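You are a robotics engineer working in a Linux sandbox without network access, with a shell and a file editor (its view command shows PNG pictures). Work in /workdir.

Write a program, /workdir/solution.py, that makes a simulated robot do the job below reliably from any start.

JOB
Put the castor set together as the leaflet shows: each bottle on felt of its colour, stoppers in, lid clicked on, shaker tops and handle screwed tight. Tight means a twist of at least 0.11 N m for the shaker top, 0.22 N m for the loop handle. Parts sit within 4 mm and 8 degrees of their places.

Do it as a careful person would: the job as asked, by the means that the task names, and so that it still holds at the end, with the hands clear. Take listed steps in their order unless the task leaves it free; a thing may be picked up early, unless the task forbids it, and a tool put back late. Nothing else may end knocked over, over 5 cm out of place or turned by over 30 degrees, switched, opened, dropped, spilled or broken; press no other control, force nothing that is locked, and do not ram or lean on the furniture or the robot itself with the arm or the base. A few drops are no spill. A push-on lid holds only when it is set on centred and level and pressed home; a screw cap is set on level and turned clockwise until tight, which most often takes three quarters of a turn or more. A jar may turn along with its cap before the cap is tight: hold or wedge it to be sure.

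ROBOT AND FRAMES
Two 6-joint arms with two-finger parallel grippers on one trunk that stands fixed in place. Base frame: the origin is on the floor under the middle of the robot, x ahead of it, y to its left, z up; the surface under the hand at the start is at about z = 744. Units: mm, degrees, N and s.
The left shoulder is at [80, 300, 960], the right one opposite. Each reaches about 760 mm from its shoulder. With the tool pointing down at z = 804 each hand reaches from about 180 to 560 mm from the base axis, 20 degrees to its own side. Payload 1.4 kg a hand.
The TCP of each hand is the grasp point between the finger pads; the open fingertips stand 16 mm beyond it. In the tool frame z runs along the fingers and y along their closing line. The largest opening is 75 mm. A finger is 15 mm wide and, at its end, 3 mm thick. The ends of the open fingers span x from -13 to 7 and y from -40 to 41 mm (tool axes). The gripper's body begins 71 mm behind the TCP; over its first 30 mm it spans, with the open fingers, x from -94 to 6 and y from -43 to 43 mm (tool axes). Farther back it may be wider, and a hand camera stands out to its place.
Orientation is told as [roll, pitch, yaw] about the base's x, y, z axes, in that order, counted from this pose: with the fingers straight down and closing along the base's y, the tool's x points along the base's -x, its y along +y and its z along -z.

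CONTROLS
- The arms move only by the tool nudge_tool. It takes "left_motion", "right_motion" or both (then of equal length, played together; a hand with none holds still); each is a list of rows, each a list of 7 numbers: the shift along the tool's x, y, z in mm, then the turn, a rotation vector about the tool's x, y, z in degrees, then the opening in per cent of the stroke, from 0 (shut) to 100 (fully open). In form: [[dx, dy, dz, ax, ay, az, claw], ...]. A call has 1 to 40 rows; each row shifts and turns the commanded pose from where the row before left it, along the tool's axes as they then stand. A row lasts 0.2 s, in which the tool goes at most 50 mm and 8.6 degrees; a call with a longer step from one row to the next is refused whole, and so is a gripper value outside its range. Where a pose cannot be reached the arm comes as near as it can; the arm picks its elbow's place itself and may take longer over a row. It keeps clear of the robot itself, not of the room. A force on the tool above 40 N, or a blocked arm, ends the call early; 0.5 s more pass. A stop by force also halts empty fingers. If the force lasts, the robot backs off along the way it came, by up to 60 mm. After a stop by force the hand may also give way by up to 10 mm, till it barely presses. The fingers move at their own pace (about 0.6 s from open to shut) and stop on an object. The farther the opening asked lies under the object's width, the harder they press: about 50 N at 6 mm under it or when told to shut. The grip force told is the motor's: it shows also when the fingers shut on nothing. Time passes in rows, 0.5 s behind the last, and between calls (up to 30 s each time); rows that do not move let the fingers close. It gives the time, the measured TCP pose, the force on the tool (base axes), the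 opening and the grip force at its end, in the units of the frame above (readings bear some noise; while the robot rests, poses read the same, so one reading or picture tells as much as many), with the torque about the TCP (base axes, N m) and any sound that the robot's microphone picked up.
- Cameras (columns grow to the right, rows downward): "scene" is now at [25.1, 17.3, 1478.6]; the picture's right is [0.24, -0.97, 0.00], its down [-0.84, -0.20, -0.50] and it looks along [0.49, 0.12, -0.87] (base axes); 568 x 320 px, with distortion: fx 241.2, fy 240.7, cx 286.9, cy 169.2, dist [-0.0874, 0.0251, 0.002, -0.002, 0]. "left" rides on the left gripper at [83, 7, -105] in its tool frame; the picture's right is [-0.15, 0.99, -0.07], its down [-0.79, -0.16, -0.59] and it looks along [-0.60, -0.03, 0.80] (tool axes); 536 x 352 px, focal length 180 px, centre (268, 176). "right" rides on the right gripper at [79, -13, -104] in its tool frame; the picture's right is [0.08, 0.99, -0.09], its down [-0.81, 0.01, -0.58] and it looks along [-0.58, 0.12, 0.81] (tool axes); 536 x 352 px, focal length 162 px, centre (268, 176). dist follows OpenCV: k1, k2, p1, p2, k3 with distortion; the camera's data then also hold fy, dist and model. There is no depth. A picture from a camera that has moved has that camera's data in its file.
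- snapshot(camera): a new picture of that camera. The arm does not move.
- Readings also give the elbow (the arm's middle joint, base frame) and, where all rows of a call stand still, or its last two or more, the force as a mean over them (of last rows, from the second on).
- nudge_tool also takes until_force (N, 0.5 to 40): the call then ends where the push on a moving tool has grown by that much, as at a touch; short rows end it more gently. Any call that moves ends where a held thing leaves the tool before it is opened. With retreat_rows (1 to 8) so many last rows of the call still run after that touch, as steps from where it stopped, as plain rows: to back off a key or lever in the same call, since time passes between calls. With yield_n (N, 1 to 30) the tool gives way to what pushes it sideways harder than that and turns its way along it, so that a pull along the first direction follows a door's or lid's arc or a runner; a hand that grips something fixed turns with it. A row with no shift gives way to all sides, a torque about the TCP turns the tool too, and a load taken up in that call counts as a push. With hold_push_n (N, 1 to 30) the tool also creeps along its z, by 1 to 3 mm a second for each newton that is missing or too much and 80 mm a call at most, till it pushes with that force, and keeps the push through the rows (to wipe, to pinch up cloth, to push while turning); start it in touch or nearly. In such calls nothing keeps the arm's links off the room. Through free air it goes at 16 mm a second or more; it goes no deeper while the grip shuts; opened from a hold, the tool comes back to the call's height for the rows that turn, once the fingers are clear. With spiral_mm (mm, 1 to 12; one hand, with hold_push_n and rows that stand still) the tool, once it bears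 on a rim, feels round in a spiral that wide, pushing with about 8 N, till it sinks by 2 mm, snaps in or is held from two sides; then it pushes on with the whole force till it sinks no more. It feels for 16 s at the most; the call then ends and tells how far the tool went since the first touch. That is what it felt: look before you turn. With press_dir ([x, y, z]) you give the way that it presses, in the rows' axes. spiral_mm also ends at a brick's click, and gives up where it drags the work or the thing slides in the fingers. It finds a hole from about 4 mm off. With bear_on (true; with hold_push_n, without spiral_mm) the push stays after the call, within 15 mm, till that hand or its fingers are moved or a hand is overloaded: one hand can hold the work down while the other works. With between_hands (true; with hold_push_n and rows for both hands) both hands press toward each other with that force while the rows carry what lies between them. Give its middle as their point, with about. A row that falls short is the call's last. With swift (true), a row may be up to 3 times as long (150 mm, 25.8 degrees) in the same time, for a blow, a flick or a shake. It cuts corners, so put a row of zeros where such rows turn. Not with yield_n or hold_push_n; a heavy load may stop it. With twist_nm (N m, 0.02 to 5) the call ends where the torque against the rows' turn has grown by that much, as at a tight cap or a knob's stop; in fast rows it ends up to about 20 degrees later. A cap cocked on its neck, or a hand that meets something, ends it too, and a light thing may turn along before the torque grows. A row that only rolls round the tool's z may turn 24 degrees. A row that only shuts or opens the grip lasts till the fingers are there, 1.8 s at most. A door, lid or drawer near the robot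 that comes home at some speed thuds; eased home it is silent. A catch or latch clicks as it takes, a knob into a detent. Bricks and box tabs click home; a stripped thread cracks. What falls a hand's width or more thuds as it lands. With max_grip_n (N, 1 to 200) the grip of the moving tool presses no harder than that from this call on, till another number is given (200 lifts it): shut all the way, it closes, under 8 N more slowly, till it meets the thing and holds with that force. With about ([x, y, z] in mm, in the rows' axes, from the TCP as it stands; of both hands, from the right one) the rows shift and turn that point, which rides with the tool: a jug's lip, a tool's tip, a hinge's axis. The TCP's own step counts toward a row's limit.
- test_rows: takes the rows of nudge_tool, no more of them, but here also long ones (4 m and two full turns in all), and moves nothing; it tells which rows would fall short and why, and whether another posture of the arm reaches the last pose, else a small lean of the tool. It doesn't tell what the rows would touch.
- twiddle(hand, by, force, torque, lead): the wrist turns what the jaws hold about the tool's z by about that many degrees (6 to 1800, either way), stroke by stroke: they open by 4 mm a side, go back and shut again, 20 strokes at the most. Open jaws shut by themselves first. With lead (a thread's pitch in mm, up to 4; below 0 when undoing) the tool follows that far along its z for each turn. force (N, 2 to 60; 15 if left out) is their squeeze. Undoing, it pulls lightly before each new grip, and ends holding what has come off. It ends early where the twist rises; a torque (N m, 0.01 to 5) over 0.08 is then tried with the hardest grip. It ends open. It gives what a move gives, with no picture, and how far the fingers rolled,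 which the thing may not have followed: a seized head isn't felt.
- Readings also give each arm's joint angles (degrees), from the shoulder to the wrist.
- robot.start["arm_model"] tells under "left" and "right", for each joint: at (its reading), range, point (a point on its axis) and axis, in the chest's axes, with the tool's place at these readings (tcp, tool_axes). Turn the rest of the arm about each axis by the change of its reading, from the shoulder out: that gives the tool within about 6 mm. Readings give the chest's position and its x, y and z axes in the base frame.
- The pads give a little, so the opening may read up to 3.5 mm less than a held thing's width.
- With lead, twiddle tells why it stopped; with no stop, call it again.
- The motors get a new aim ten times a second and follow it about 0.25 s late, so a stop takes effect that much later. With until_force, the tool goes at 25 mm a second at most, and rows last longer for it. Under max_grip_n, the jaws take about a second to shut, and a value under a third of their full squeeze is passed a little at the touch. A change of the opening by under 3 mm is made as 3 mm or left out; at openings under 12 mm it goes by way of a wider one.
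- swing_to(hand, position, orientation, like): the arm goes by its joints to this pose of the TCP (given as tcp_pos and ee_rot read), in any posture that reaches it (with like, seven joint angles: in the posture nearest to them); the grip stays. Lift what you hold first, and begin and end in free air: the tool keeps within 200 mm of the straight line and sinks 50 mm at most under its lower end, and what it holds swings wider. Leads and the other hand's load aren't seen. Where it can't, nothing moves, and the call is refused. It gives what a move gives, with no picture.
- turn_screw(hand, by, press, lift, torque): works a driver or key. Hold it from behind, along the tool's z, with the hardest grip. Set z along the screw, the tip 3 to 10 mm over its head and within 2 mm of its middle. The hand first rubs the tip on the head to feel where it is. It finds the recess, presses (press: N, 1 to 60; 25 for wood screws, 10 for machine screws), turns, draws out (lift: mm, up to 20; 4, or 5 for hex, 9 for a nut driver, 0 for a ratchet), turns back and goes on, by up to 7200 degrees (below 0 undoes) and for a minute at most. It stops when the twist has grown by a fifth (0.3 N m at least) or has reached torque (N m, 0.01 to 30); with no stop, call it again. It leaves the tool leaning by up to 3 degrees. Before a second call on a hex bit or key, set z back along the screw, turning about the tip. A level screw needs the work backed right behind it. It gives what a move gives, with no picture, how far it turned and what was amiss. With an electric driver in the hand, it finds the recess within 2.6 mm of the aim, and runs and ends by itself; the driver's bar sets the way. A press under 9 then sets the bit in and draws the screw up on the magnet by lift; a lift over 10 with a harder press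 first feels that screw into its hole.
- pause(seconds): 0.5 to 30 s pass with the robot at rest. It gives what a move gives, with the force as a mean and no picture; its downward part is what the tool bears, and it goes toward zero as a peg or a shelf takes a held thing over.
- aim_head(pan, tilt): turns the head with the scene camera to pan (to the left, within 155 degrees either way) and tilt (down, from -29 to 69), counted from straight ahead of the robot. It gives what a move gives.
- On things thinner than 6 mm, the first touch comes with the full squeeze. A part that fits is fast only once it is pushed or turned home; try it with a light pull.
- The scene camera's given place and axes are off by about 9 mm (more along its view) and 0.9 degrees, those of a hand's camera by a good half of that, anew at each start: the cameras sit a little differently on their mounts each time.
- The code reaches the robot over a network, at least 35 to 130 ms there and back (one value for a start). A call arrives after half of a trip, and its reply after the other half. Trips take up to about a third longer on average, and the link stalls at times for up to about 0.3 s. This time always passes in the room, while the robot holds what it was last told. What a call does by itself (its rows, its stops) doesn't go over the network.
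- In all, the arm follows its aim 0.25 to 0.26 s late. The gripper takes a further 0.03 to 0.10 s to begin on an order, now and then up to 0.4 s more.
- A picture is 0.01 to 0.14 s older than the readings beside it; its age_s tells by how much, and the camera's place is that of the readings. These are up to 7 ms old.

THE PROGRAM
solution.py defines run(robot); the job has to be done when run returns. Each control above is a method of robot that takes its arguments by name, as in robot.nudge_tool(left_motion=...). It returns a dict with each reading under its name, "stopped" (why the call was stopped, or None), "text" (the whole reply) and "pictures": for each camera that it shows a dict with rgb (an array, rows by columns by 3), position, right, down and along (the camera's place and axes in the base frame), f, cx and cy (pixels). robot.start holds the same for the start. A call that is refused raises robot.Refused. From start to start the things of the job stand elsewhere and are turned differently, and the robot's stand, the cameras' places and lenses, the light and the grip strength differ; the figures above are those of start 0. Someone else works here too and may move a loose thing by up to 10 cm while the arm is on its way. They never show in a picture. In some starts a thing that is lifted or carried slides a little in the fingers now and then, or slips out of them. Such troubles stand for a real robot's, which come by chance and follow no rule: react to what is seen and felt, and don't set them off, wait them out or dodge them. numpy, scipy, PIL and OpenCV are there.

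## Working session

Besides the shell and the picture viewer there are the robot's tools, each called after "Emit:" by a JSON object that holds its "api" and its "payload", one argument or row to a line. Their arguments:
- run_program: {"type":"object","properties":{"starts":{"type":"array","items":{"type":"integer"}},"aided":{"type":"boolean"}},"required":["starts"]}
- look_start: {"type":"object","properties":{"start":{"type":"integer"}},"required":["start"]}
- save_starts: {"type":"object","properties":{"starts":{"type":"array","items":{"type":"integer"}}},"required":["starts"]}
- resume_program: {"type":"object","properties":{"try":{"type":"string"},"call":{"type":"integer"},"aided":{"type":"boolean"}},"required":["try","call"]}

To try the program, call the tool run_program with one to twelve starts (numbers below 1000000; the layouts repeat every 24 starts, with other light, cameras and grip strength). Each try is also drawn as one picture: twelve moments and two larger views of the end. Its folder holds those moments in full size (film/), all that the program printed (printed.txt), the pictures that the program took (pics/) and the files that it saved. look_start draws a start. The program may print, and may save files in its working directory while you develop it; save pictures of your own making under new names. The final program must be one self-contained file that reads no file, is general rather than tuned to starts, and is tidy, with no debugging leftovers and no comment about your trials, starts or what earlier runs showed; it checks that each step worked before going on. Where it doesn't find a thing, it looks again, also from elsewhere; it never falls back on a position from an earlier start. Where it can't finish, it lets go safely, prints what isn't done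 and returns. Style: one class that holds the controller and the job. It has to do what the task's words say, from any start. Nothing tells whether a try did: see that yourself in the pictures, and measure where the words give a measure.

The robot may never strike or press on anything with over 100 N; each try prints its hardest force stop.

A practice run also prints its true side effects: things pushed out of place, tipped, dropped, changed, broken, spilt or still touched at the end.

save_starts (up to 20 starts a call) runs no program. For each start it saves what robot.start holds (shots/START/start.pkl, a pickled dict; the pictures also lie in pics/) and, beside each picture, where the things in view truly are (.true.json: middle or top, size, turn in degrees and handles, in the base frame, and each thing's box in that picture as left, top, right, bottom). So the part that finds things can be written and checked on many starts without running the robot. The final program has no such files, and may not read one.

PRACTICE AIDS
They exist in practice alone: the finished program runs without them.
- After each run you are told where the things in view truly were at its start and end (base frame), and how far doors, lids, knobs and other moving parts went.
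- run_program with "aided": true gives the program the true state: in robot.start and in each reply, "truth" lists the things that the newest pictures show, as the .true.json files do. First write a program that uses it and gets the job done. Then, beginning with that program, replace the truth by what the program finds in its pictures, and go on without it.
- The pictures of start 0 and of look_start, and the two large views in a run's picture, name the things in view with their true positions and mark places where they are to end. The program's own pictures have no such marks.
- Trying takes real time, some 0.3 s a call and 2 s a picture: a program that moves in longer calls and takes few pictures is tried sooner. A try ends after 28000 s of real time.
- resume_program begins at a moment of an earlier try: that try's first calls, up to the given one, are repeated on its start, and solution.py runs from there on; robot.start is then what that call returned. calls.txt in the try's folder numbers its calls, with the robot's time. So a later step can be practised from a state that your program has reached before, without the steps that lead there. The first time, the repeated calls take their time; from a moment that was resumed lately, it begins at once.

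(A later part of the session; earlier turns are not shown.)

```bash
cd /workdir && ls . src dev runs && wc -l src/* dev/*
```

```text
.:
__pycache__
dev
m0.png
m1.png
mk.sh
pics
runs
shots
show.py
solution.py
src
start0
tr.py
v.png
v2.png

dev:
H.pkl
a1.py
a10.py
a11.py
a12.py
a13.py
a14.py
a15.py
a16.py
a17.py
a18.py
a19.py
a2.py
a3.py
a4.py
a5.py
a6.py
a7.py
a8.py
a9.py
base.py
e1.py
e2.py
e3.py
e4.py
e5.py
e6.py
e7.py
e8.py
e9.py
harness.py
lib.py
sfm.py
sfm6.pkl
util.py
v10.pkl
v10b.pkl
v6.pkl

runs:
003_start12
004_start0
005_start0
006_start4
007_start1
008_start1
009_start1
010_start0
011_start0
012_start0
013_start0
014_start0
015_start0
016_start0

src:
a_geom.py
b_arm.py
c_cam.py
d_shapes.py
e_fit.py
g_parts.py
m_control.py
n_hand.py
      113 src/a_geom.py
      245 src/b_arm.py
      187 src/c_cam.py
       88 src/d_shapes.py
      146 src/e_fit.py
       16 src/g_parts.py
      188 src/m_control.py
       33 src/n_hand.py
        0 dev/H.pkl
       25 dev/a1.py
       17 dev/a10.py
       10 dev/a11.py
       32 dev/a12.py
       24 dev/a13.py
       11 dev/a14.py
       27 dev/a15.py
       39 dev/a16.py
       10 dev/a17.py
        8 dev/a18.py
        9 dev/a19.py
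       13 dev/a2.py
       16 dev/a3.py
       17 dev/a4.py
       32 dev/a5.py
       15 dev/a6.py
       21 dev/a7.py
       27 dev/a8.py
       29 dev/a9.py
       82 dev/base.py
       17 dev/e1.py
       27 dev/e2.py
       44 dev/e3.py
       26 dev/e4.py
       81 dev/e5.py
       45 dev/e6.py
       62 dev/e7.py
       14 dev/e8.py
       87 dev/e9.py
       27 dev/harness.py
       24 dev/lib.py
       74 dev/sfm.py
     1111 dev/sfm6.pkl
       23 dev/util.py
  1169680 dev/v10.pkl
    60352 dev/v10b.pkl
    36489 dev/v6.pkl
  1269663 total
```

```bash
cd /workdir && cat src/a_geom.py src/b_arm.py
```

```text
"""Assembles the castor set: frame, five bottles, stoppers, shaker tops, lid and handle.

The arms are first calibrated from their own hand cameras.  Every part is then located by
fitting its outline to several pictures, and every step is checked before the next begins.
Lengths are in mm and angles in degrees; part dimensions are given for a set of scale 1.
"""
import itertools
from types import SimpleNamespace as Record

import cv2
import numpy as np
from numpy.linalg import inv as inverse
from scipy import ndimage, sparse
from scipy.linalg import block_diag
from scipy.sparse.csgraph import connected_components, dijkstra
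from scipy.spatial import ConvexHull, cKDTree
from scipy.spatial.transform import Rotation

HANDS = ("left", "right")
SIDE = {"left": 1.0, "right": -1.0}
OTHER = {"left": "right", "right": "left"}
UP = np.array([0.0, 0.0, 1.0])
TOOL_DOWN = np.diag([-1.0, 1.0, -1.0])


# ---------------------------------------------------------------- geometry

def vec(*values):
    return np.array(values, float)


def length(v):
    return np.linalg.norm(v, axis=-1)


def unit(v):
    return v / np.maximum(length(v), 1e-9)[..., None]


def wrap(angle, period=360.0):
    return (angle + period / 2) % period - period / 2


def heading(v):
    return np.degrees(np.arctan2(v[..., 1], v[..., 0]))


def bearing(angle):
    """Level unit vector(s) at the given heading."""
    a = np.radians(angle)
    return np.stack([np.cos(a), np.sin(a), np.zeros_like(a)], -1)


def rotation(turn):
    turn = np.radians(np.asarray(turn, float))
    angle, cross = length(turn)[..., None, None], skew(unit(turn))
    return np.eye(3) + np.sin(angle) * cross + (1 - np.cos(angle)) * (cross @ cross)


def turn_of(matrix):
    axis = vec(matrix[2, 1] - matrix[1, 2], matrix[0, 2] - matrix[2, 0], matrix[1, 0] - matrix[0, 1])
    return unit(axis) * np.degrees(np.arctan2(length(axis), np.trace(matrix) - 1))


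def turn_between(a, b):
    """The shortest turn that takes direction a to direction b."""
    axis = np.cross(a, b)
    return unit(axis) * np.degrees(np.arctan2(length(axis), a @ b))


def tool_axes(azimuth, tilt, roll=0.0):
    """Fingers down, then leaning by tilt so that they point towards the azimuth."""
    return (rotation(np.multiply.outer(azimuth, UP)) @ rotation(np.multiply.outer(tilt, [0, -1, 0]))
            @ TOOL_DOWN @ rotation([roll, 0, 0]))


def skew(v):
    m = np.zeros(v.shape[:-1] + (3, 3))
    m[..., 0, 1], m[..., 0, 2], m[..., 1, 2] = -v[..., 2], v[..., 1], -v[..., 0]
    return m - np.swapaxes(m, -1, -2)


def pose_of(position, axes=np.eye(3)):
    pose = np.zeros(np.broadcast_shapes(np.shape(position)[:-1], np.shape(axes)[:-2]) + (4, 4))
    pose[..., :3, :3], pose[..., :3, 3], pose[..., 3, 3] = axes, position, 1
    return pose


def apply(pose, points):
    """One pose applied to many points, or many poses to one point."""
    points = np.asarray(points, float)
    return (points @ pose[:3, :3].T if pose.ndim == 2 else pose[..., :3, :3] @ points) + pose[..., :3, 3]


def shifted(pose, shift):
    return pose_of(shift) @ pose


def turned(pose, turn, about):
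    r = rotation(turn)
    return pose_of(about - r @ about, r) @ pose


def blend(a, b, share):
    turn, share = turn_of(b[:3, :3] @ inverse(a[:3, :3])), np.asarray(share)[..., None]
    return pose_of(a[:3, 3] + share * (b[:3, 3] - a[:3, 3]), rotation(turn * share) @ a[:3, :3])


def orthonormal(axes):
    u, _, vt = np.linalg.svd(axes)
    return u @ vt


# ---------------------------------------------------------------- arm model

JOINTS = [0, 1, 3, 4, 5, 6]
STRAIGHT_AHEAD = vec(0, 0, 90, 0, 90, 0)
FULL_OPENING = 75.0
STIFFNESS = np.radians(vec(80, 80, 80, 10, 10, 10))     # N m per degree of lag
FRICTION = vec(0.42, 0.5, 0.6, 1.1, 1.0, 0.85)         # lag of a sliding joint ...
FRICTION_PER_NM = vec(0.1, 0.125, 0.1, 0.4, 0.5, 0.5)   # ... and how it grows with the load
HOLDING_LEAD = 0.55                                     # share of it that keeps a resting joint's play taken up
AIM_NOISE = vec(0.55, 0.55, 0.55, 0.1, 0.1, 0.1)        # scatter of the tool's aim from call to call
RUN_UP = vec(0.5, 0.7, 1.0, 1.0, 0.7, 0.7)              # the least step that surely makes a joint slide
PITCH_JOINTS = vec(0, 1, 1, 1, 0, 0) > 0
SWING = vec(1, 1, 0.9, 0.8, 0.7, 0.6)                   # how much a degree of each joint counts in a way's length
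PARKED = vec(-35, -25, 85, 75, 90, 0)
DETOURS = [(40, 0), (90, 0), (150, 0), (40, 25), (90, 50), (150, 60), (200, 90), (120, 150)]   # up and inwards
TABLE_LEEWAY = 5.0                                      # the table's height is better known than other obstacles
# Calibration vector: joint zeros, flex per N m and backlash, then the camera's and the base's offsets.
JOINT_ERRORS, CAM_SHIFT, CAM_TURN, BASE_SHIFT, BASE_TURN = (
    slice(0, 18), slice(18, 21), slice(21, 24), slice(24, 27), slice(27, 30))
CAL_PRIOR = np.r_[np.zeros(6), 0.07, 0.05, 0.05, 0.3, 0.3, 0.3, 0.13, 0.12, 0.12, 0.11, 0.1, 0.06, np.zeros(12)]
CAL_SIGMA = np.r_[0.01, 1, 1, 3, 2, 2, 0.03, 0.03, 0.03, 0.12, 0.12, 0.12, np.full(6, 0.05),
                  3.5, 3.5, 3.5, 0.35, 0.35, 0.35, 20, 20, 20, 2, 2, 2]


def read_pose(reading, hand):
    axes = Rotation.from_euler("xyz", reading[hand + "_ee_rot"], degrees=True).as_matrix()
    return pose_of(reading[hand + "_tcp_pos"], axes @ TOOL_DOWN)


def make_arm(start, hand):
    model, chest = start["arm_model"][hand], np.array(start["chest position"])
    angles = np.array(model["at"])[JOINTS]
    arm = Record(
        hand=hand, reference=angles, limits=np.array(model["range"], float)[JOINTS],
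        axes=unit(np.array(model["axis"])[JOINTS]), points=np.array(model["point"])[JOINTS] + chest,
        tool=pose_of(np.array(model["tcp"]) + chest, orthonormal(np.array(model["tool_axes"]).T)),
        mount=inverse(read_pose(start, hand)) @ told_pose(start["pictures"][hand]), cal=CAL_PRIOR.copy(),
        motors=angles.copy(), aim=angles.copy(), way=np.ones(6),
        lags=np.r_[FRICTION, np.zeros(7)], lag_doubt=np.diag(np.r_[np.full(12, 0.2 ** 2), 0]),
        opening=start[hand + "_grip_width"], claw=FULL_OPENING, held=None, grip=None)
    arm.command = arm.tool
    arm.tool, arm.points, arm.axes = chain(arm, STRAIGHT_AHEAD)
    arm.reference = STRAIGHT_AHEAD
    arm.limits[2, 0] = 24                                 # the elbow stays bent
    return arm


def chain(arm, q):
    """Tool pose, and a point and the direction of each joint axis."""
    turns = rotation((q - arm.reference)[..., None] * arm.axes)
    r, t, points, axes = np.broadcast_to(np.eye(3), q.shape[:-1] + (3, 3)), np.zeros(3), [], []
    for j in range(6):
        points.append(r @ arm.points[j] + t)
        axes.append(r @ arm.axes[j])
        r = r @ turns[..., j, :, :]
        t = points[j] - r @ arm.points[j]
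    return pose_of(t, r) @ arm.tool, np.stack(points, -2), np.stack(axes, -2)


def jacobian(points, axes, at):
    """Shift (mm) and turn (degrees) at a point for one degree of each joint."""
    return np.vstack([np.radians(skew(axes) @ (at - points)[..., None])[..., 0].T, axes.T])


def solve_joints(arm, poses, margin=3.0):
    """Link angles for true tool poses; NaN where a motor would come within the margin of its stop."""
    motion = inverse(arm_base(arm)) @ poses @ inverse(arm.tool)
    centre = vec(*arm.points[4, :2], arm.points[5, 2])
    wrist = apply(motion, centre) - arm.points[0]
    axes = rotation(-heading(wrist)[..., None] * UP) @ motion[..., :3, :3]
    pitch = np.arctan2(-axes[..., 2, 0], axes[..., 0, 0])
    yaw, roll = np.arcsin(np.clip(axes[..., 1, 0], -1, 1)), np.arctan2(-axes[..., 1, 2], axes[..., 1, 1])
    # In the arm's upright plane, as complex numbers: outwards and down.
    shoulder, upper, fore, last = np.diff(np.vstack([arm.points[:4], centre]) @ [1, 0, -1j])
    span = length(wrist[..., :2]) - 1j * wrist[..., 2] - shoulder - last * np.exp(1j * pitch)
    cosine = (abs(span) ** 2 - abs(upper) ** 2 - abs(fore) ** 2) / (2 * abs(upper * fore))
    elbow = np.arccos(np.clip(cosine, -1, 1)) - np.angle(fore / upper)
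    lean = np.angle(span / (upper + fore * np.exp(1j * elbow)))
    q = np.stack([np.radians(heading(wrist)), lean, elbow, pitch - lean - elbow, yaw, roll], -1)
    q = STRAIGHT_AHEAD + wrap(np.degrees(q)) * np.sign(arm.axes.sum(1))
    room = np.minimum(q - arm.cal[:6] - arm.limits[:, 0], arm.limits[:, 1] - q + arm.cal[:6])
    return np.where(room.min(-1, keepdims=True) > margin, q, np.nan)


def read_motors(arm, reading):
    """Motor angles, refined by the tool position, which is told more finely."""
    q = np.array(reading[arm.hand + "_joint angles"])[JOINTS]
    now, points, axes = chain(arm, q)
    told = read_pose(reading, arm.hand)
    weights = vec(0.4, 0.4, 0.4, 1, 1, 1)
    error = np.r_[told[:3, 3] - now[:3, 3], turn_of(told[:3, :3] @ now[:3, :3].T)] * weights
    jac = jacobian(points, axes, now[:3, 3]) * weights[:, None]
    return q + np.linalg.solve(jac.T @ jac + np.eye(6), jac.T @ error)


def holding_torque(arm, q):
    """Torque (N m) with which each motor carries the arm's weight."""
    tool, p, axes = chain(arm, q)
    links = [(1.3, (p[1] + p[2]) / 2), (1.0, (p[2] + p[3]) / 2), (0.47, 0.3 * p[3] + 0.7 * p[4]),
             (0.4, p[5]), (0.7, apply(tool, [-35, 0, -95]))]
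    torque = np.zeros(6)
    for j, (mass, centre) in enumerate(links, 2):
        lever = centre - p[:j]
        torque[:j] += 9.81e-3 * mass * (axes[:j, 0] * lever[:, 1] - axes[:j, 1] * lever[:, 0])
    return torque


def joint_error_basis(arm, motors, lag):
    """Maps the joint part of the calibration vector to link angle minus motor angle."""
    torque = holding_torque(arm, motors) + STIFFNESS * lag
    return np.hstack([np.eye(6), -np.diag(torque), -np.diag(np.tanh(torque / 0.08))])


def link_angles(arm, motors, lag):
    return motors + joint_error_basis(arm, motors, lag) @ arm.cal[JOINT_ERRORS]


def camera_mount(arm):
    return pose_of(arm.mount[:3, 3] + arm.cal[CAM_SHIFT], rotation(arm.cal[CAM_TURN]) @ arm.mount[:3, :3])


def arm_base(arm):
    """Takes the arm model's frame to the frame of the table."""
    return shifted(turned(np.eye(4), arm.cal[BASE_TURN], arm.points[0]), arm.cal[BASE_SHIFT])


def joints_now(arm):
    return link_angles(arm, arm.motors, arm.aim - arm.motors)


def tool_at(arm, q):
    return arm_base(arm) @ chain(arm, q)[0]


def tool_now(arm):
    return tool_at(arm, joints_now(arm))


def tool_jacobian(arm, q, local=(0, 0, 0)):
    tool, points, axes = chain(arm, q)
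    turn = arm_base(arm)[:3, :3]
    return block_diag(turn, turn) @ jacobian(points, axes, apply(tool, local))


def friction(arm, q):
    return arm.lags[:6] + FRICTION_PER_NM * np.abs(holding_torque(arm, q))


def push_lag(arm, q, force, local=(0, 0, 0)):
    """The lag with which the motors exert a force at a point of the tool."""
    return tool_jacobian(arm, q, local)[:3].T @ np.degrees(force) / 1000 / STIFFNESS


def weight_lag(arm, q):
    return push_lag(arm, q, UP, apply(arm.grip, UP * arm.held.shape.height / 2)) if arm.held else np.zeros(6)


def resting_lag(arm, q):
    return arm.lags[6:12] + arm.lags[12] * weight_lag(arm, q)


def expect_weight(arm, weight):
    arm.lag_doubt[12], arm.lag_doubt[:, 12] = 0, 0
    arm.lags[12], arm.lag_doubt[12, 12] = weight, (0.4 * weight) ** 2


def learn_lags(arm, slid):
    """Kalman update of friction, bias and held weight from the joints that have just slid freely."""
    q = joints_now(arm)
    spread = np.linalg.pinv(tool_jacobian(arm, q)) * AIM_NOISE
    noise = (spread @ spread.T + 0.06 ** 2 * np.eye(6))[slid][:, slid]
    model = np.c_[np.diag(arm.way), np.eye(6), weight_lag(arm, q)][slid]
    surprise = (arm.aim - arm.motors - arm.way * friction(arm, q) - resting_lag(arm, q))[slid]
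    weight = inverse(model @ arm.lag_doubt @ model.T + noise)
    if surprise @ weight @ surprise < 80:
        gain = arm.lag_doubt @ model.T @ weight
        arm.lags += gain @ surprise
        arm.lag_doubt -= gain @ model @ arm.lag_doubt
    arm.lag_doubt[6:12, 6:12] += 0.02 ** 2 * np.eye(6)


def aim_for(arm, q, lead):
    """The motors' aim that holds the links at q while leading them by so many degrees."""
    lag = lead + resting_lag(arm, q)
    return 2 * q - link_angles(arm, q, lag) + lag


def eased(rows):
    """Shares of a way that start and end gently."""
    t = np.linspace(0, 1, int(rows) + 3)[1:]
    return t - 0.12 * np.sin(2 * np.pi * t)


def run_up(jac):
    """A small step of all joints that lowers the tool a little and hardly moves it sideways."""
    steps = box(*[(1, -1)] * 6) * RUN_UP
    steps = steps[steps[:, 0] > 0]
    shifts = [(steps * group) @ jac[:3].T for group in (PITCH_JOINTS, ~PITCH_JOINTS)]
    return steps[sum(length(shift[:, :2]) + 3 * np.maximum(shift[:, 2], 0) for shift in shifts).argmin()]


def finger_thickness(z):
    return np.interp(z, [-57, 16], [24, 3])


def finger_back(z):
    return np.interp(z, [-56, -49, -32, 16], [-93, -68, -42, -8])


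def hand_pieces(opening):
    """Convex pieces of the fingers and the gripper's body, in the tool's frame."""
    fingers = [np.array([(x, side * (opening / 2 + y), z) for z in levels
                         for x in (7, finger_back(z)) for y in (0, finger_thickness(z))])
               for side in (1, -1) for levels in ((16, -32), (-32, -57, -72))]
    return fingers + [np.array(list(itertools.product((7, -94), (-50, 50), (-68, -130))), float)]


def hand_balls(arm, opening):
    """Balls (x, y, z, radius) in the tool's frame that cover the hand and its camera."""
    balls = [(x, y, -86, 24) for x in (-75, -45, -12) for y in (-34, 0, 34)] + [(-44, 0, -115, 34), (-44, 0, -165, 45)]
    camera = apply(camera_mount(arm), [0, 0, -12])
    balls += [(*camera, 24)] + [(*at, 10) for at in np.linspace([0, 0, -122], camera, 5)]
    for z in (14.5, 9, 3, -4, -13, -24, -37, -52, -63):
        r = finger_thickness(z) / 2
        for x in np.linspace(7 - r, finger_back(z) + r, int((7 - finger_back(z)) / (r + 4)) + 1):
            balls += [(x, side * (opening / 2 + r), z, r) for side in (1, -1)]
    return np.array(balls)


def arm_balls(arm, path, opening, cargo=None):
    """Centres (for each set of link angles) and radii of the balls that cover forearm, hand and cargo."""
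    tool, points, _ = chain(arm, path)
    balls = np.vstack([hand_balls(arm, opening)] + ([] if cargo is None else [cargo]))
    centres = balls[:, :3] @ np.swapaxes(tool[:, :3, :3], 1, 2) + tool[:, None, :3, 3]
    links = np.array([[0, 0, 1], [0, 1, 0], [0.3, 0.7, 0], [0.6, 0.4, 0], [1, 0, 0]]) @ points[:, 2:5]
    return apply(arm_base(arm), np.concatenate([centres, links], 1)), np.r_[balls[:, 3], np.full(5, 52)]


def cargo_of(thing, grip):
    if thing is None:
        return None
    points = apply(grip, thinned(thing.shape.skin, max(thing.shape.height, 2 * thing.shape.radius) / 9))
    return np.c_[points, np.full(len(points), 2)]
```

```bash
cd /workdir && cat src/c_cam.py src/d_shapes.py src/e_fit.py src/g_parts.py
```

```text
# ---------------------------------------------------------------- cameras and calibration

def told_pose(picture):
    return pose_of(picture["position"], orthonormal(np.c_[picture["right"], picture["down"], picture["along"]]))


def make_view(picture, arm=None):
    """An undistorted picture together with all that fixes its camera's pose."""
    rgb, f = np.ascontiguousarray(picture["rgb"], np.uint8), picture["f"]
    if arm is None:
        lens = np.array([[f, 0, picture["cx"]], [0, picture.get("fy", f), picture["cy"]], [0, 0, 1]])
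        ideal = np.array([[f, 0, picture["cx"]], [0, f, picture["cy"]], [0, 0, 1]])
        rgb = cv2.undistort(rgb, lens, np.array(picture.get("dist", np.zeros(5)), float), None, ideal)
    view = Record(rgb=rgb, f=f, centre=vec(picture["cx"], picture["cy"]), told=told_pose(picture),
                  arm=arm, slack=np.zeros(6), edges={})
    if arm is not None:
        view.motors, view.opening = arm.motors.copy(), arm.opening
        view.basis = joint_error_basis(arm, arm.motors, arm.aim - arm.motors)
    place_view(view)
    hand = hulls_of(view, hand_pieces(arm.opening), view.tool) if arm else []
    view.clear = (~paint(view, hand, 3)).astype(np.float32)
    return view


def place_view(view):
    """Sets the view's pose; returns its derivatives by the arm's calibration and by its own slack."""
    arm = view.arm
    if arm is None:
        view.pose = shifted(turned(view.told, view.slack[3:], view.told[:3, 3]), view.slack[:3])
        return None, np.eye(6)
    tool, points, axes = chain(arm, view.motors + view.basis @ arm.cal[JOINT_ERRORS] + view.slack)
    base = arm_base(arm)
    view.tool = base @ tool
    view.pose = view.tool @ camera_mount(arm)
    points = apply(base, points)
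    jac = jacobian(points, axes @ base[:3, :3].T, view.pose[:3, 3])
    return np.hstack([jac @ view.basis, block_diag(view.tool[:3, :3], view.tool[:3, :3]), np.eye(6, 3),
                      jacobian(points[[0, 0, 0]], np.eye(3), view.pose[:3, 3])]), jac


def project(view, points):
    local = (points - view.pose[:3, 3]) @ view.pose[:3, :3]
    depth = local[..., 2:]
    return np.where(depth > 5, local[..., :2] / np.maximum(depth, 5) * view.f + view.centre, -1e4)


def rays(view, pixels):
    xy = (np.asarray(pixels, float) - view.centre) / view.f
    return unit(np.concatenate([xy, np.ones_like(xy[..., :1])], -1) @ view.pose[:3, :3].T)


def at_height(view, pixels, z):
    d = rays(view, pixels)
    return view.pose[:3, 3] + d * (z - view.pose[2, 3]) / np.minimum(d[..., 2:], -1e-3)


def find_features(view):
    grey = cv2.cvtColor(view.rgb, cv2.COLOR_RGB2GRAY)
    sift = cv2.SIFT_create(1500, 3, 0.01, enable_precise_upscale=True)
    keys, codes = sift.detectAndCompute(grey, cv2.erode(view.clear.astype(np.uint8), np.ones((7, 7))))
    keep = [i for i, key in enumerate(keys) if key.size < 10]
    if not keep:
        return np.zeros((0, 2)), np.zeros((0, 128), np.float32)
    return np.array([keys[i].pt for i in keep]), np.sqrt(codes[keep] / codes[keep].sum(1, keepdims=True))


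def match_features(view_a, view_b, features_a, features_b, calibrated):
    """Index pairs of features that show the same point."""
    (pixels_a, codes_a), (pixels_b, codes_b) = features_a, features_b
    none = np.zeros((0, 2), int)
    if min(len(codes_a), len(codes_b)) < 20:
        return none
    rays_a, rays_b = rays(view_a, pixels_a).astype(np.float32), rays(view_b, pixels_b).astype(np.float32)
    base = unit(view_b.pose[:3, 3] - view_a.pose[:3, 3]).astype(np.float32)
    alike = codes_a @ codes_b.T
    a, b = np.arange(len(alike)), alike.argmax(1)
    best = alike[a, b]
    keep = alike.max(0)[b] == best
    alike[a, b] = 0
    keep &= 1 - best < (0.8 if calibrated else 0.62) * (1 - alike.max(1))
    off_plane = np.abs((np.cross(base, rays_a) * rays_b[b]).sum(1))
    keep &= off_plane < (0.006 if calibrated else 0.2)
    keep &= (rays_a - rays_b[b]) @ base > (0 if calibrated else -0.1)
    a, b = a[keep], b[keep]
    if len(a) >= 12 and not calibrated:
        _, good = cv2.findEssentialMat((pixels_a[a] - view_a.centre) / view_a.f,
                                       (pixels_b[b] - view_b.centre) / view_b.f,
                                       np.eye(3), cv2.USAC_FAST, 0.99, 0.006)
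        if good is None:
            return none
        a, b = a[good.ravel() > 0], b[good.ravel() > 0]
    return np.c_[a, b] if len(a) >= (6 if calibrated else 12) else none


def link_tracks(views, features, calibrated):
    """Sightings of common points, as arrays of view number, point number and image coordinates."""
    first = np.cumsum([0] + [len(pixels) for pixels, _ in features])
    pairs = np.vstack([match_features(views[i], views[j], features[i], features[j], calibrated) + first[[i, j]]
                       for i, j in itertools.combinations(range(len(views)), 2)])
    graph = sparse.coo_matrix((np.ones(len(pairs)), pairs.T), shape=(first[-1], first[-1]))
    track = connected_components(graph, directed=False)[1]
    seen_by = np.repeat(np.arange(len(views)), np.diff(first))
    xy = np.vstack([(pixels - view.centre) / view.f for view, (pixels, _) in zip(views, features)])
    count = np.bincount(track)[track]
    distinct = np.bincount(np.unique(np.c_[track, seen_by], axis=0)[:, 0])[track]
    keep = (count >= 2) & (distinct >= 0.9 * count)
    return seen_by[keep], np.unique(track[keep], return_inverse=True)[1], xy[keep]


def sum_by(index, values, size):
    total = np.zeros((size,) + values.shape[1:])
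    np.add.at(total, index, values)
    return total


def adjust_bundle(arms, views, tracks, tolerances):
    """Fits the arms' calibration to the tracks.  Returns the points and how many each view agrees with."""
    seen_by, point, xy = tracks
    first = np.unique(point, return_index=True)[1]
    n, m, size = len(views), len(first), len(CAL_PRIOR)
    anchors = np.array([view.pose for view in views])[seen_by[first]]
    anchor = anchors[point]
    places = np.c_[xy[first], np.full(m, 2.0)]            # direction and inverse depth (1/m) from the anchor
    focal = np.array([view.f for view in views])[seen_by]
    slack_sigma = [np.full(6, 0.04) if view.arm else vec(7, 7, 7, 0.7, 0.7, 0.7) for view in views]
    prior_weight = np.concatenate([CAL_SIGMA] * len(arms) + slack_sigma) ** -2.0
    for round_, tolerance in enumerate([20.0] * 4 + list(tolerances)):
        by_unknowns = np.zeros((6 * n, len(prior_weight)))
        for i, view in enumerate(views):
            by_cal, by_slack = place_view(view)
            rows = by_unknowns[6 * i:6 * i + 6]
            rows[:, len(arms) * size + 6 * i:][:, :6] = by_slack
            if view.arm:
                rows[:, HANDS.index(view.arm.hand) * size:][:, :size] = by_cal
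        pose = np.array([view.pose for view in views])[seen_by]
        back = np.swapaxes(pose[:, :3, :3], 1, 2)
        spread = np.concatenate([anchor[:, :3, :2], (anchor[:, :3, 3:] - pose[:, :3, 3:]) / 1000], 2)
        ray = np.einsum("nij,nj->ni", spread, places[point]) + anchor[:, :3, 2]
        local = np.einsum("nij,nj->ni", back, ray)
        depth = np.maximum(local[:, 2], 0.1)
        image = local[:, :2] / depth[:, None]
        residual = (image - xy) * focal[:, None]
        miss = length(residual)
        weight = (local[:, 2] > 0.1) / np.hypot(tolerance, miss)
        lens = np.concatenate([np.broadcast_to(np.eye(2), (len(xy), 2, 2)), -image[..., None]], 2)
        by_ray = lens @ back * (focal / depth * weight)[:, None, None]
        by_place = by_ray @ spread
        by_pose = np.concatenate([-by_ray * places[point, 2, None, None] / 1000, np.radians(by_ray @ skew(ray))], 2)
        residual = residual * weight[:, None]
        place_cov = inverse(sum_by(point, np.swapaxes(by_place, 1, 2) @ by_place, m) + 0.3 * np.eye(3))
        place_grad = sum_by(point, np.einsum("nij,ni->nj", by_place, residual), m)
        if round_ >= 4:                                   # the first rounds only triangulate
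            mixed = sum_by(seen_by * m + point, np.swapaxes(by_pose, 1, 2) @ by_place, n * m).reshape(n, m, 6, 3)
            gain = (mixed @ place_cov).transpose(0, 2, 1, 3).reshape(6 * n, -1)
            mixed = mixed.transpose(0, 2, 1, 3).reshape(6 * n, -1)
            normal = block_diag(*sum_by(seen_by, np.swapaxes(by_pose, 1, 2) @ by_pose, n)) - gain @ mixed.T
            grad = sum_by(seen_by, np.einsum("nij,ni->nj", by_pose, residual), n).ravel() - gain @ place_grad.ravel()
            for i, view in enumerate(views):              # the fingertips lie near where they are read
                if view.arm:
                    tip, block = view.tool[:3, 3], slice(6 * i, 6 * i + 6)
                    by_camera = np.hstack([np.eye(3), -np.radians(skew(tip - view.pose[:3, 3]))]) / 8
                    normal[block, block] += by_camera.T @ by_camera
                    grad[block] += by_camera.T @ (tip - chain(view.arm, view.motors)[0][:3, 3]) / 8
            off_prior = np.concatenate([arm.cal - CAL_PRIOR for arm in arms] + [view.slack for view in views])
            step = -np.linalg.solve(by_unknowns.T @ normal @ by_unknowns + np.diag(prior_weight),
                                    by_unknowns.T @ grad + prior_weight * off_prior)
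            for i, arm in enumerate(arms):
                arm.cal += step[i * size:(i + 1) * size]
            for view, change in zip(views, step[len(arms) * size:].reshape(n, 6)):
                view.slack += change
            place_grad += (mixed.T @ (by_unknowns @ step)).reshape(m, 3)
        places -= np.einsum("nij,nj->ni", place_cov, place_grad)
        places[:, 2] = np.clip(places[:, 2], 0.01, 12)
    for view in views:
        place_view(view)
    world = anchors[:, :3, 3] + np.einsum("nij,nj->ni", anchors[:, :3, :3],
                                          np.c_[places[:, :2], np.ones(m)]) * 1000 / places[:, 2:]
    sure = np.bincount(point[miss < 0.8], minlength=m) >= 3
    return world[sure], np.bincount(seen_by[(miss < 0.8) & sure[point]], minlength=n)


def calibrate(arms, views):
    features = [find_features(view) for view in views]
    adjust_bundle(arms, views, link_tracks(views, features, False), np.geomspace(8, 0.5, 16))
    return adjust_bundle(arms, views, link_tracks(views, features, True), np.geomspace(1.0, 0.3, 14))


# ---------------------------------------------------------------- the parts' shapes
# A shape has convex pieces, which fill its space; its outline is drawn from solids and wires.

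SEATS = {name: 55 * bearing(72.0 * i) for i, name in enumerate(("yellow", "red", "white", "blue", "green"))}


def circle(radius, z, centre=(0, 0, 0), count=24):
    return bearing(np.arange(count) * 360 / count) * radius + UP * z + centre


def hoop(section, centre=(0, 0, 0), count=48):
    """A round wire whose cross-section has the given (radius, height) corners."""
    return np.stack([circle(r, z, centre, count) for r, z in section], 1)


def hoop_pieces(wire):
    return [np.vstack([wire[i - 4], wire[i]]) for i in range(0, len(wire), 4)]


def lathe(profile, centre=(0, 0, 0)):
    """Convex pieces of a turned body; the profile lists (radius, height) from the foot up."""
    return [np.vstack([circle(*low, centre), circle(*high, centre)]) for low, high in zip(profile, profile[1:])]


def box(*spans):
    return np.array(list(itertools.product(*spans)), float)


def skin_of(pieces, spacing=3.0):
    """Points that cover the surface of convex pieces."""
    points = []
    for piece in pieces:
        for corners in piece[ConvexHull(piece, qhull_options="QJ").simplices]:
            n = int(length(corners - np.roll(corners, 1, 0)).max() / spacing) + 1
            a, b = np.triu_indices(n + 1)
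            points.append(np.c_[a, b - a, n - b] @ corners / n)
    return thinned(np.vstack(points), spacing)


def thinned(points, spacing):
    return points[np.unique(np.floor(points / spacing) @ [1, 1e3, 1e6], return_index=True)[1]]


def make_shape(profile, wires=(), more=(), solids=None):
    pieces = lathe(profile) + list(more)
    skin = skin_of(pieces)
    return Record(pieces=pieces, solids=lathe(profile) if solids is None else solids, wires=list(wires), skin=skin,
                  profile=np.array(profile, float), height=skin[:, 2].max(), radius=length(skin[:, :2]).max())


def frame_shape():
    rings = [hoop([(20.3, 0), (20.3, 7.2), (24.2, 8.7), (24.2, 0)], seat) for seat in SEATS.values()]
    tops = [ring[:, 1:3] for ring in rings]
    spokes = [np.linspace(seat * 0.26, seat * 0.55, 8)[:, None] + np.cross(UP, unit(seat)) * [[3.2], [-3.2]] + UP * 7
              for seat in SEATS.values()]
    return make_shape([(13.5, 0), (13.5, 8), (11.7, 16), (12, 27.3)], tops + spokes + [hoop([(4.5, 26)], count=16),
                      hoop([(12, 27)], count=24)], [piece for ring in rings for piece in hoop_pieces(ring)])


def stand_shape():
    column = [(14, 15), (7, 26), (10, 34), (8, 39), (12, 43), (12, 45), (3.8, 45.1), (3.8, 83)]
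    plate = [(90, 0), (90, 7), (85, 15)]
    felts = [hoop([(19.5, 20.7)], seat) for seat in SEATS.values()]
    rims = [lathe([(23.5, 15), (22, 23)], seat)[0] for seat in SEATS.values()]
    shape = make_shape(column, felts + [hoop(plate[1:], count=96)], lathe(plate) + rims, lathe(column)[-3:])
    return shape


def handle_shape():
    section = circle(3.6, 0, count=8)[:, :2] + [21.8, 0]
    loop = hoop(section)[..., [0, 2, 1]] + UP * 112
    return make_shape([(10, 0), (10, 6), (5.8, 16), (5.6, 42), (10.5, 55), (10.5, 63), (5.5, 78), (5, 88)], [loop],
                      hoop_pieces(loop))


SHAPES = {
    "stand": stand_shape(),
    "frame": frame_shape(),
    "bottle": make_shape([(19, 0), (19, 58), (10, 86), (10, 104)], [hoop([(6.5, 104)])]),
    "shaker": make_shape([(19, 0), (19, 60), (12, 72), (12, 90)], [hoop([(8.5, 90)])]),
    "jar": make_shape([(19, 0), (19, 60), (15, 65), (15, 82)], [hoop([(12, 82)])]),
    "stopper": make_shape([(6, 0), (6.5, 14), (9.8, 15), (9.8, 18), (7, 21), (11, 26), (10.5, 37), (4.5, 44)]),
    "top": make_shape([(15.7, 0), (15.5, 13), (14.3, 17), (11, 20.5), (6, 23)]),
    "lid": make_shape([(19, 0), (18.5, 13.5), (15, 18), (3, 22), (6.5, 27.5), (2.5, 33)], [hoop([(18.3, 13.5)])]),
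    "handle": handle_shape(),
}


# ---------------------------------------------------------------- fitting outlines to pictures

def sample(image, pixels):
    """Bilinear look-up; zero outside the image."""
    flat = np.ascontiguousarray(pixels, np.float32).reshape(-1, 2)
    grid = np.resize(flat, (-(-len(flat) // 1024), 1024, 2))
    values = cv2.remap(image, grid, None, cv2.INTER_LINEAR).reshape((-1,) + image.shape[2:])
    return values[:len(flat)].reshape(pixels.shape[:-1] + image.shape[2:])


def edge_field(view, blur):
    """Edge direction as a doubled angle, scaled by the edge's strength against its surroundings."""
    if blur not in view.edges:
        rgb = cv2.GaussianBlur(np.sqrt(view.rgb.astype(np.float32) + 8), (0, 0), blur)
        grey = rgb.mean(2, keepdims=True)
        mixed = grey + 2.0 * (rgb - grey)
        gx, gy = cv2.Scharr(mixed, -1, 1, 0) / 32, cv2.Scharr(mixed, -1, 0, 1) / 32
        xx, xy, yy = (gx * gx).mean(2), (gx * gy).mean(2), (gy * gy).mean(2)
        strength = np.sqrt(xx + yy) + 1e-6
        around = cv2.GaussianBlur(cv2.dilate(strength, np.ones((5, 5))), (0, 0), 1.5 * blur)
        view.edges[blur] = np.dstack([xx - yy, 2 * xy]) / (strength * (around + 0.12 / blur))[..., None]
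    return view.edges[blur]


def hull_of(view, points):
    """A convex piece as the view sees it, or None where it is not in front of the camera."""
    pixels = project(view, points)
    front = pixels[:, 0] > -1e4
    if front.sum() < 3:
        return None
    points, pixels = points[front], pixels[front]
    order = cv2.convexHull(pixels.astype(np.float32), returnPoints=False).ravel()
    corners = pixels[order]
    sides = np.roll(corners, -1, 0) - corners
    normals = unit(sides[:, ::-1] * [1, -1])
    return Record(points=points[order], corners=corners, sides=length(sides), normals=normals,
                  offsets=(normals * corners).sum(1), depth=length(points.mean(0) - view.pose[:3, 3]))


def hulls_of(view, pieces, pose):
    return [hull for hull in (hull_of(view, apply(pose, piece)) for piece in pieces) if hull]


def outside(hull, pixels):
    return (pixels @ hull.normals.T - hull.offsets).max(1)


def paint(view, hulls, grow=0):
    mask = np.zeros(view.rgb.shape[:2], np.uint8)
    for hull in hulls:
        cv2.fillConvexPoly(mask, np.round(hull.corners * 8).astype(np.int32), 1, cv2.LINE_8, 3)
    return cv2.dilate(mask, np.ones((2 * grow + 1, 2 * grow + 1))) > 0


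def outline(view, shape, pose, covers=()):
    """Visible points of a shape's silhouette and wires, with their normals in the picture."""
    hulls = hulls_of(view, shape.solids, pose)
    points, normals = [np.zeros((0, 3))], [np.zeros((0, 2))]
    for hull in hulls:
        run = np.r_[0, np.cumsum(hull.sides)]
        at = np.arange(0, run[-1] - 0.1, max(1.5, run[-1] / 120))
        side = np.searchsorted(run, at, "right") - 1
        share = ((at - run[side]) / hull.sides[side])[:, None]
        along = hull.points[side] * (1 - share) + np.roll(hull.points, -1, 0)[side] * share
        beyond = project(view, along) + 0.2 * hull.normals[side]
        bare = np.ones(len(along), bool)
        for other in hulls:
            bare &= outside(other, beyond) > 0
        points.append(along[bare])
        normals.append(hull.normals[side][bare])
    for wire in shape.wires:
        wire = apply(pose, wire)
        pixels = project(view, wire)
        across = unit(np.gradient(pixels.mean(1), axis=0))[:, ::-1] * [1, -1]
        for side in (1, -1)[:wire.shape[1]]:
            along = wire[np.arange(len(wire)), (side * (pixels * across[:, None]).sum(2)).argmax(1)]
            bare = np.ones(len(along), bool)
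            for hull in hulls if wire.shape[1] > 1 else ():
                bare &= (outside(hull, project(view, along)) > 0) | (length(along - view.pose[:3, 3]) < hull.depth)
            points.append(along[bare])
            normals.append(across[bare])
    points, normals = np.vstack(points), np.vstack(normals)
    if not len(points):
        return points, normals
    pixels, depth = project(view, points), length(points - view.pose[:3, 3])
    seen = sample(view.clear, pixels) > 0.99
    for hull in covers:
        seen &= (outside(hull, pixels) > 1) | (depth < hull.depth)
    return points[seen], normals[seen]


def fit_shape(views, shape, pose, reach, others=(), pivot=None, axes=np.eye(3), trust=0.0):
    """Moves a shape until its outline lies on the edges of all views.

    reach holds how far to search: shift along and turn about the axes, and per cent of size.
    trust is what a change by the whole reach costs.  The score is the mean edge agreement.
    """
    reach = np.r_[reach, np.zeros(7 - len(reach))].astype(float)
    pivot = pose[:3, 3] if pivot is None else pivot
    covers = [[hull for thing in others for hull in hulls_of(view, thing.shape.pieces, thing.pose)] for view in views]
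    random = np.random.default_rng(0)

    def changes(steps):
        turn = Rotation.from_rotvec(steps[:, 3:6] @ axes.T, degrees=True).as_matrix()
        change = np.tile(np.eye(4), (len(steps), 1, 1))
        change[:, :3, :3] = turn * (1 + steps[:, 6, None, None] / 100)
        change[:, :3, 3] = pivot + steps[:, :3] @ axes.T - change[:, :3, :3] @ pivot
        return change

    def scorer(step, blur, most):
        base = changes(step[None])[0]
        outlines = [outline(view, shape, base @ pose, cover) for view, cover in zip(views, covers)]
        count = sum(len(points) for points, _ in outlines)
        skip = count // most + 1

        def scores(steps):
            change = changes(steps) @ inverse(base)
            total = np.zeros(len(steps))
            for view, (points, normals) in zip(views, outlines):
                points, (nx, ny) = points[::skip], normals[::skip].T
                if len(points):
                    camera = (inverse(view.pose) @ change)[:, :3].astype(np.float32)
                    local = (camera.reshape(-1, 4) @ np.c_[points, np.ones(len(points))].T.astype(np.float32))
                    local = local.reshape(len(steps), 3, -1)
                    gain = np.float32(view.f) / np.maximum(local[:, 2], 1)
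                    field = cv2.remap(edge_field(view, blur), local[:, 0] * gain + float(view.centre[0]),
                                      local[:, 1] * gain + float(view.centre[1]), cv2.INTER_LINEAR)
                    total += field.reshape(len(steps), -1) @ np.c_[nx * nx - ny * ny, 2 * nx * ny].ravel().astype(np.float32)
            return total * skip / max(count, 30)
        return scores, count

    def cost(steps):
        return trust * ((steps / np.maximum(reach, 1e-9)) ** 2).sum(1)

    crowd = np.vstack([np.zeros(7), random.uniform(-1, 1, (1500, 7)) * reach])
    best = crowd[:1]
    for blur, rounds in ((1.6, (40, 30, 20)), (0.8, (25, 20, 15, 12)), (0.7, (12, 10, 10, 8))):
        scores, count = scorer(best[0], blur, 600 if blur > 1 else 2000)
        for kept in rounds:
            best = crowd[np.argsort(cost(crowd) - scores(crowd))[:kept]]
            a, b, c = best[random.integers(kept, size=(3, 300))]
            jitter = random.normal(size=(300, 7)) * reach * random.uniform(0, 0.06 * blur ** 2, (300, 1))
            crowd = np.vstack([best, np.clip(a + (b - c) * random.uniform(0, 1, (300, 1)) + jitter, -reach, reach)])
    return Record(pose=changes(best[:1])[0] @ pose, step=best[0], score=scores(best[:1])[0], count=count)


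# ---------------------------------------------------------------- how the parts are handled

PAD = vec(-2, 0, 9)                                       # middle of the finger pads' ends, in the tool's frame
TILTS, AZIMUTHS = np.meshgrid(np.arange(-10.0, 61, 10), np.arange(-150.0, 151, 15), indexing="ij")
# The height of the fingertips over the part's foot, and the part's width there.
GRIPS = {"stand": (50, 8), "frame": (14, 24), "bottle": (87, 20), "shaker": (73, 24), "jar": (66, 30),
         "stopper": (23, 22), "top": (3.5, 31), "lid": (3.5, 38)}


def grasp_poses(kind, foot, scale):
    """Tool poses, by tilt and azimuth, that take an upright part."""
    axes, tilt = tool_axes(AZIMUTHS, TILTS), np.radians(TILTS)
    height = GRIPS[kind][0] * scale + 7 * np.cos(tilt) + 8 * np.abs(np.sin(tilt))
    return pose_of(foot + height[..., None] * UP - axes @ PAD, axes)
```

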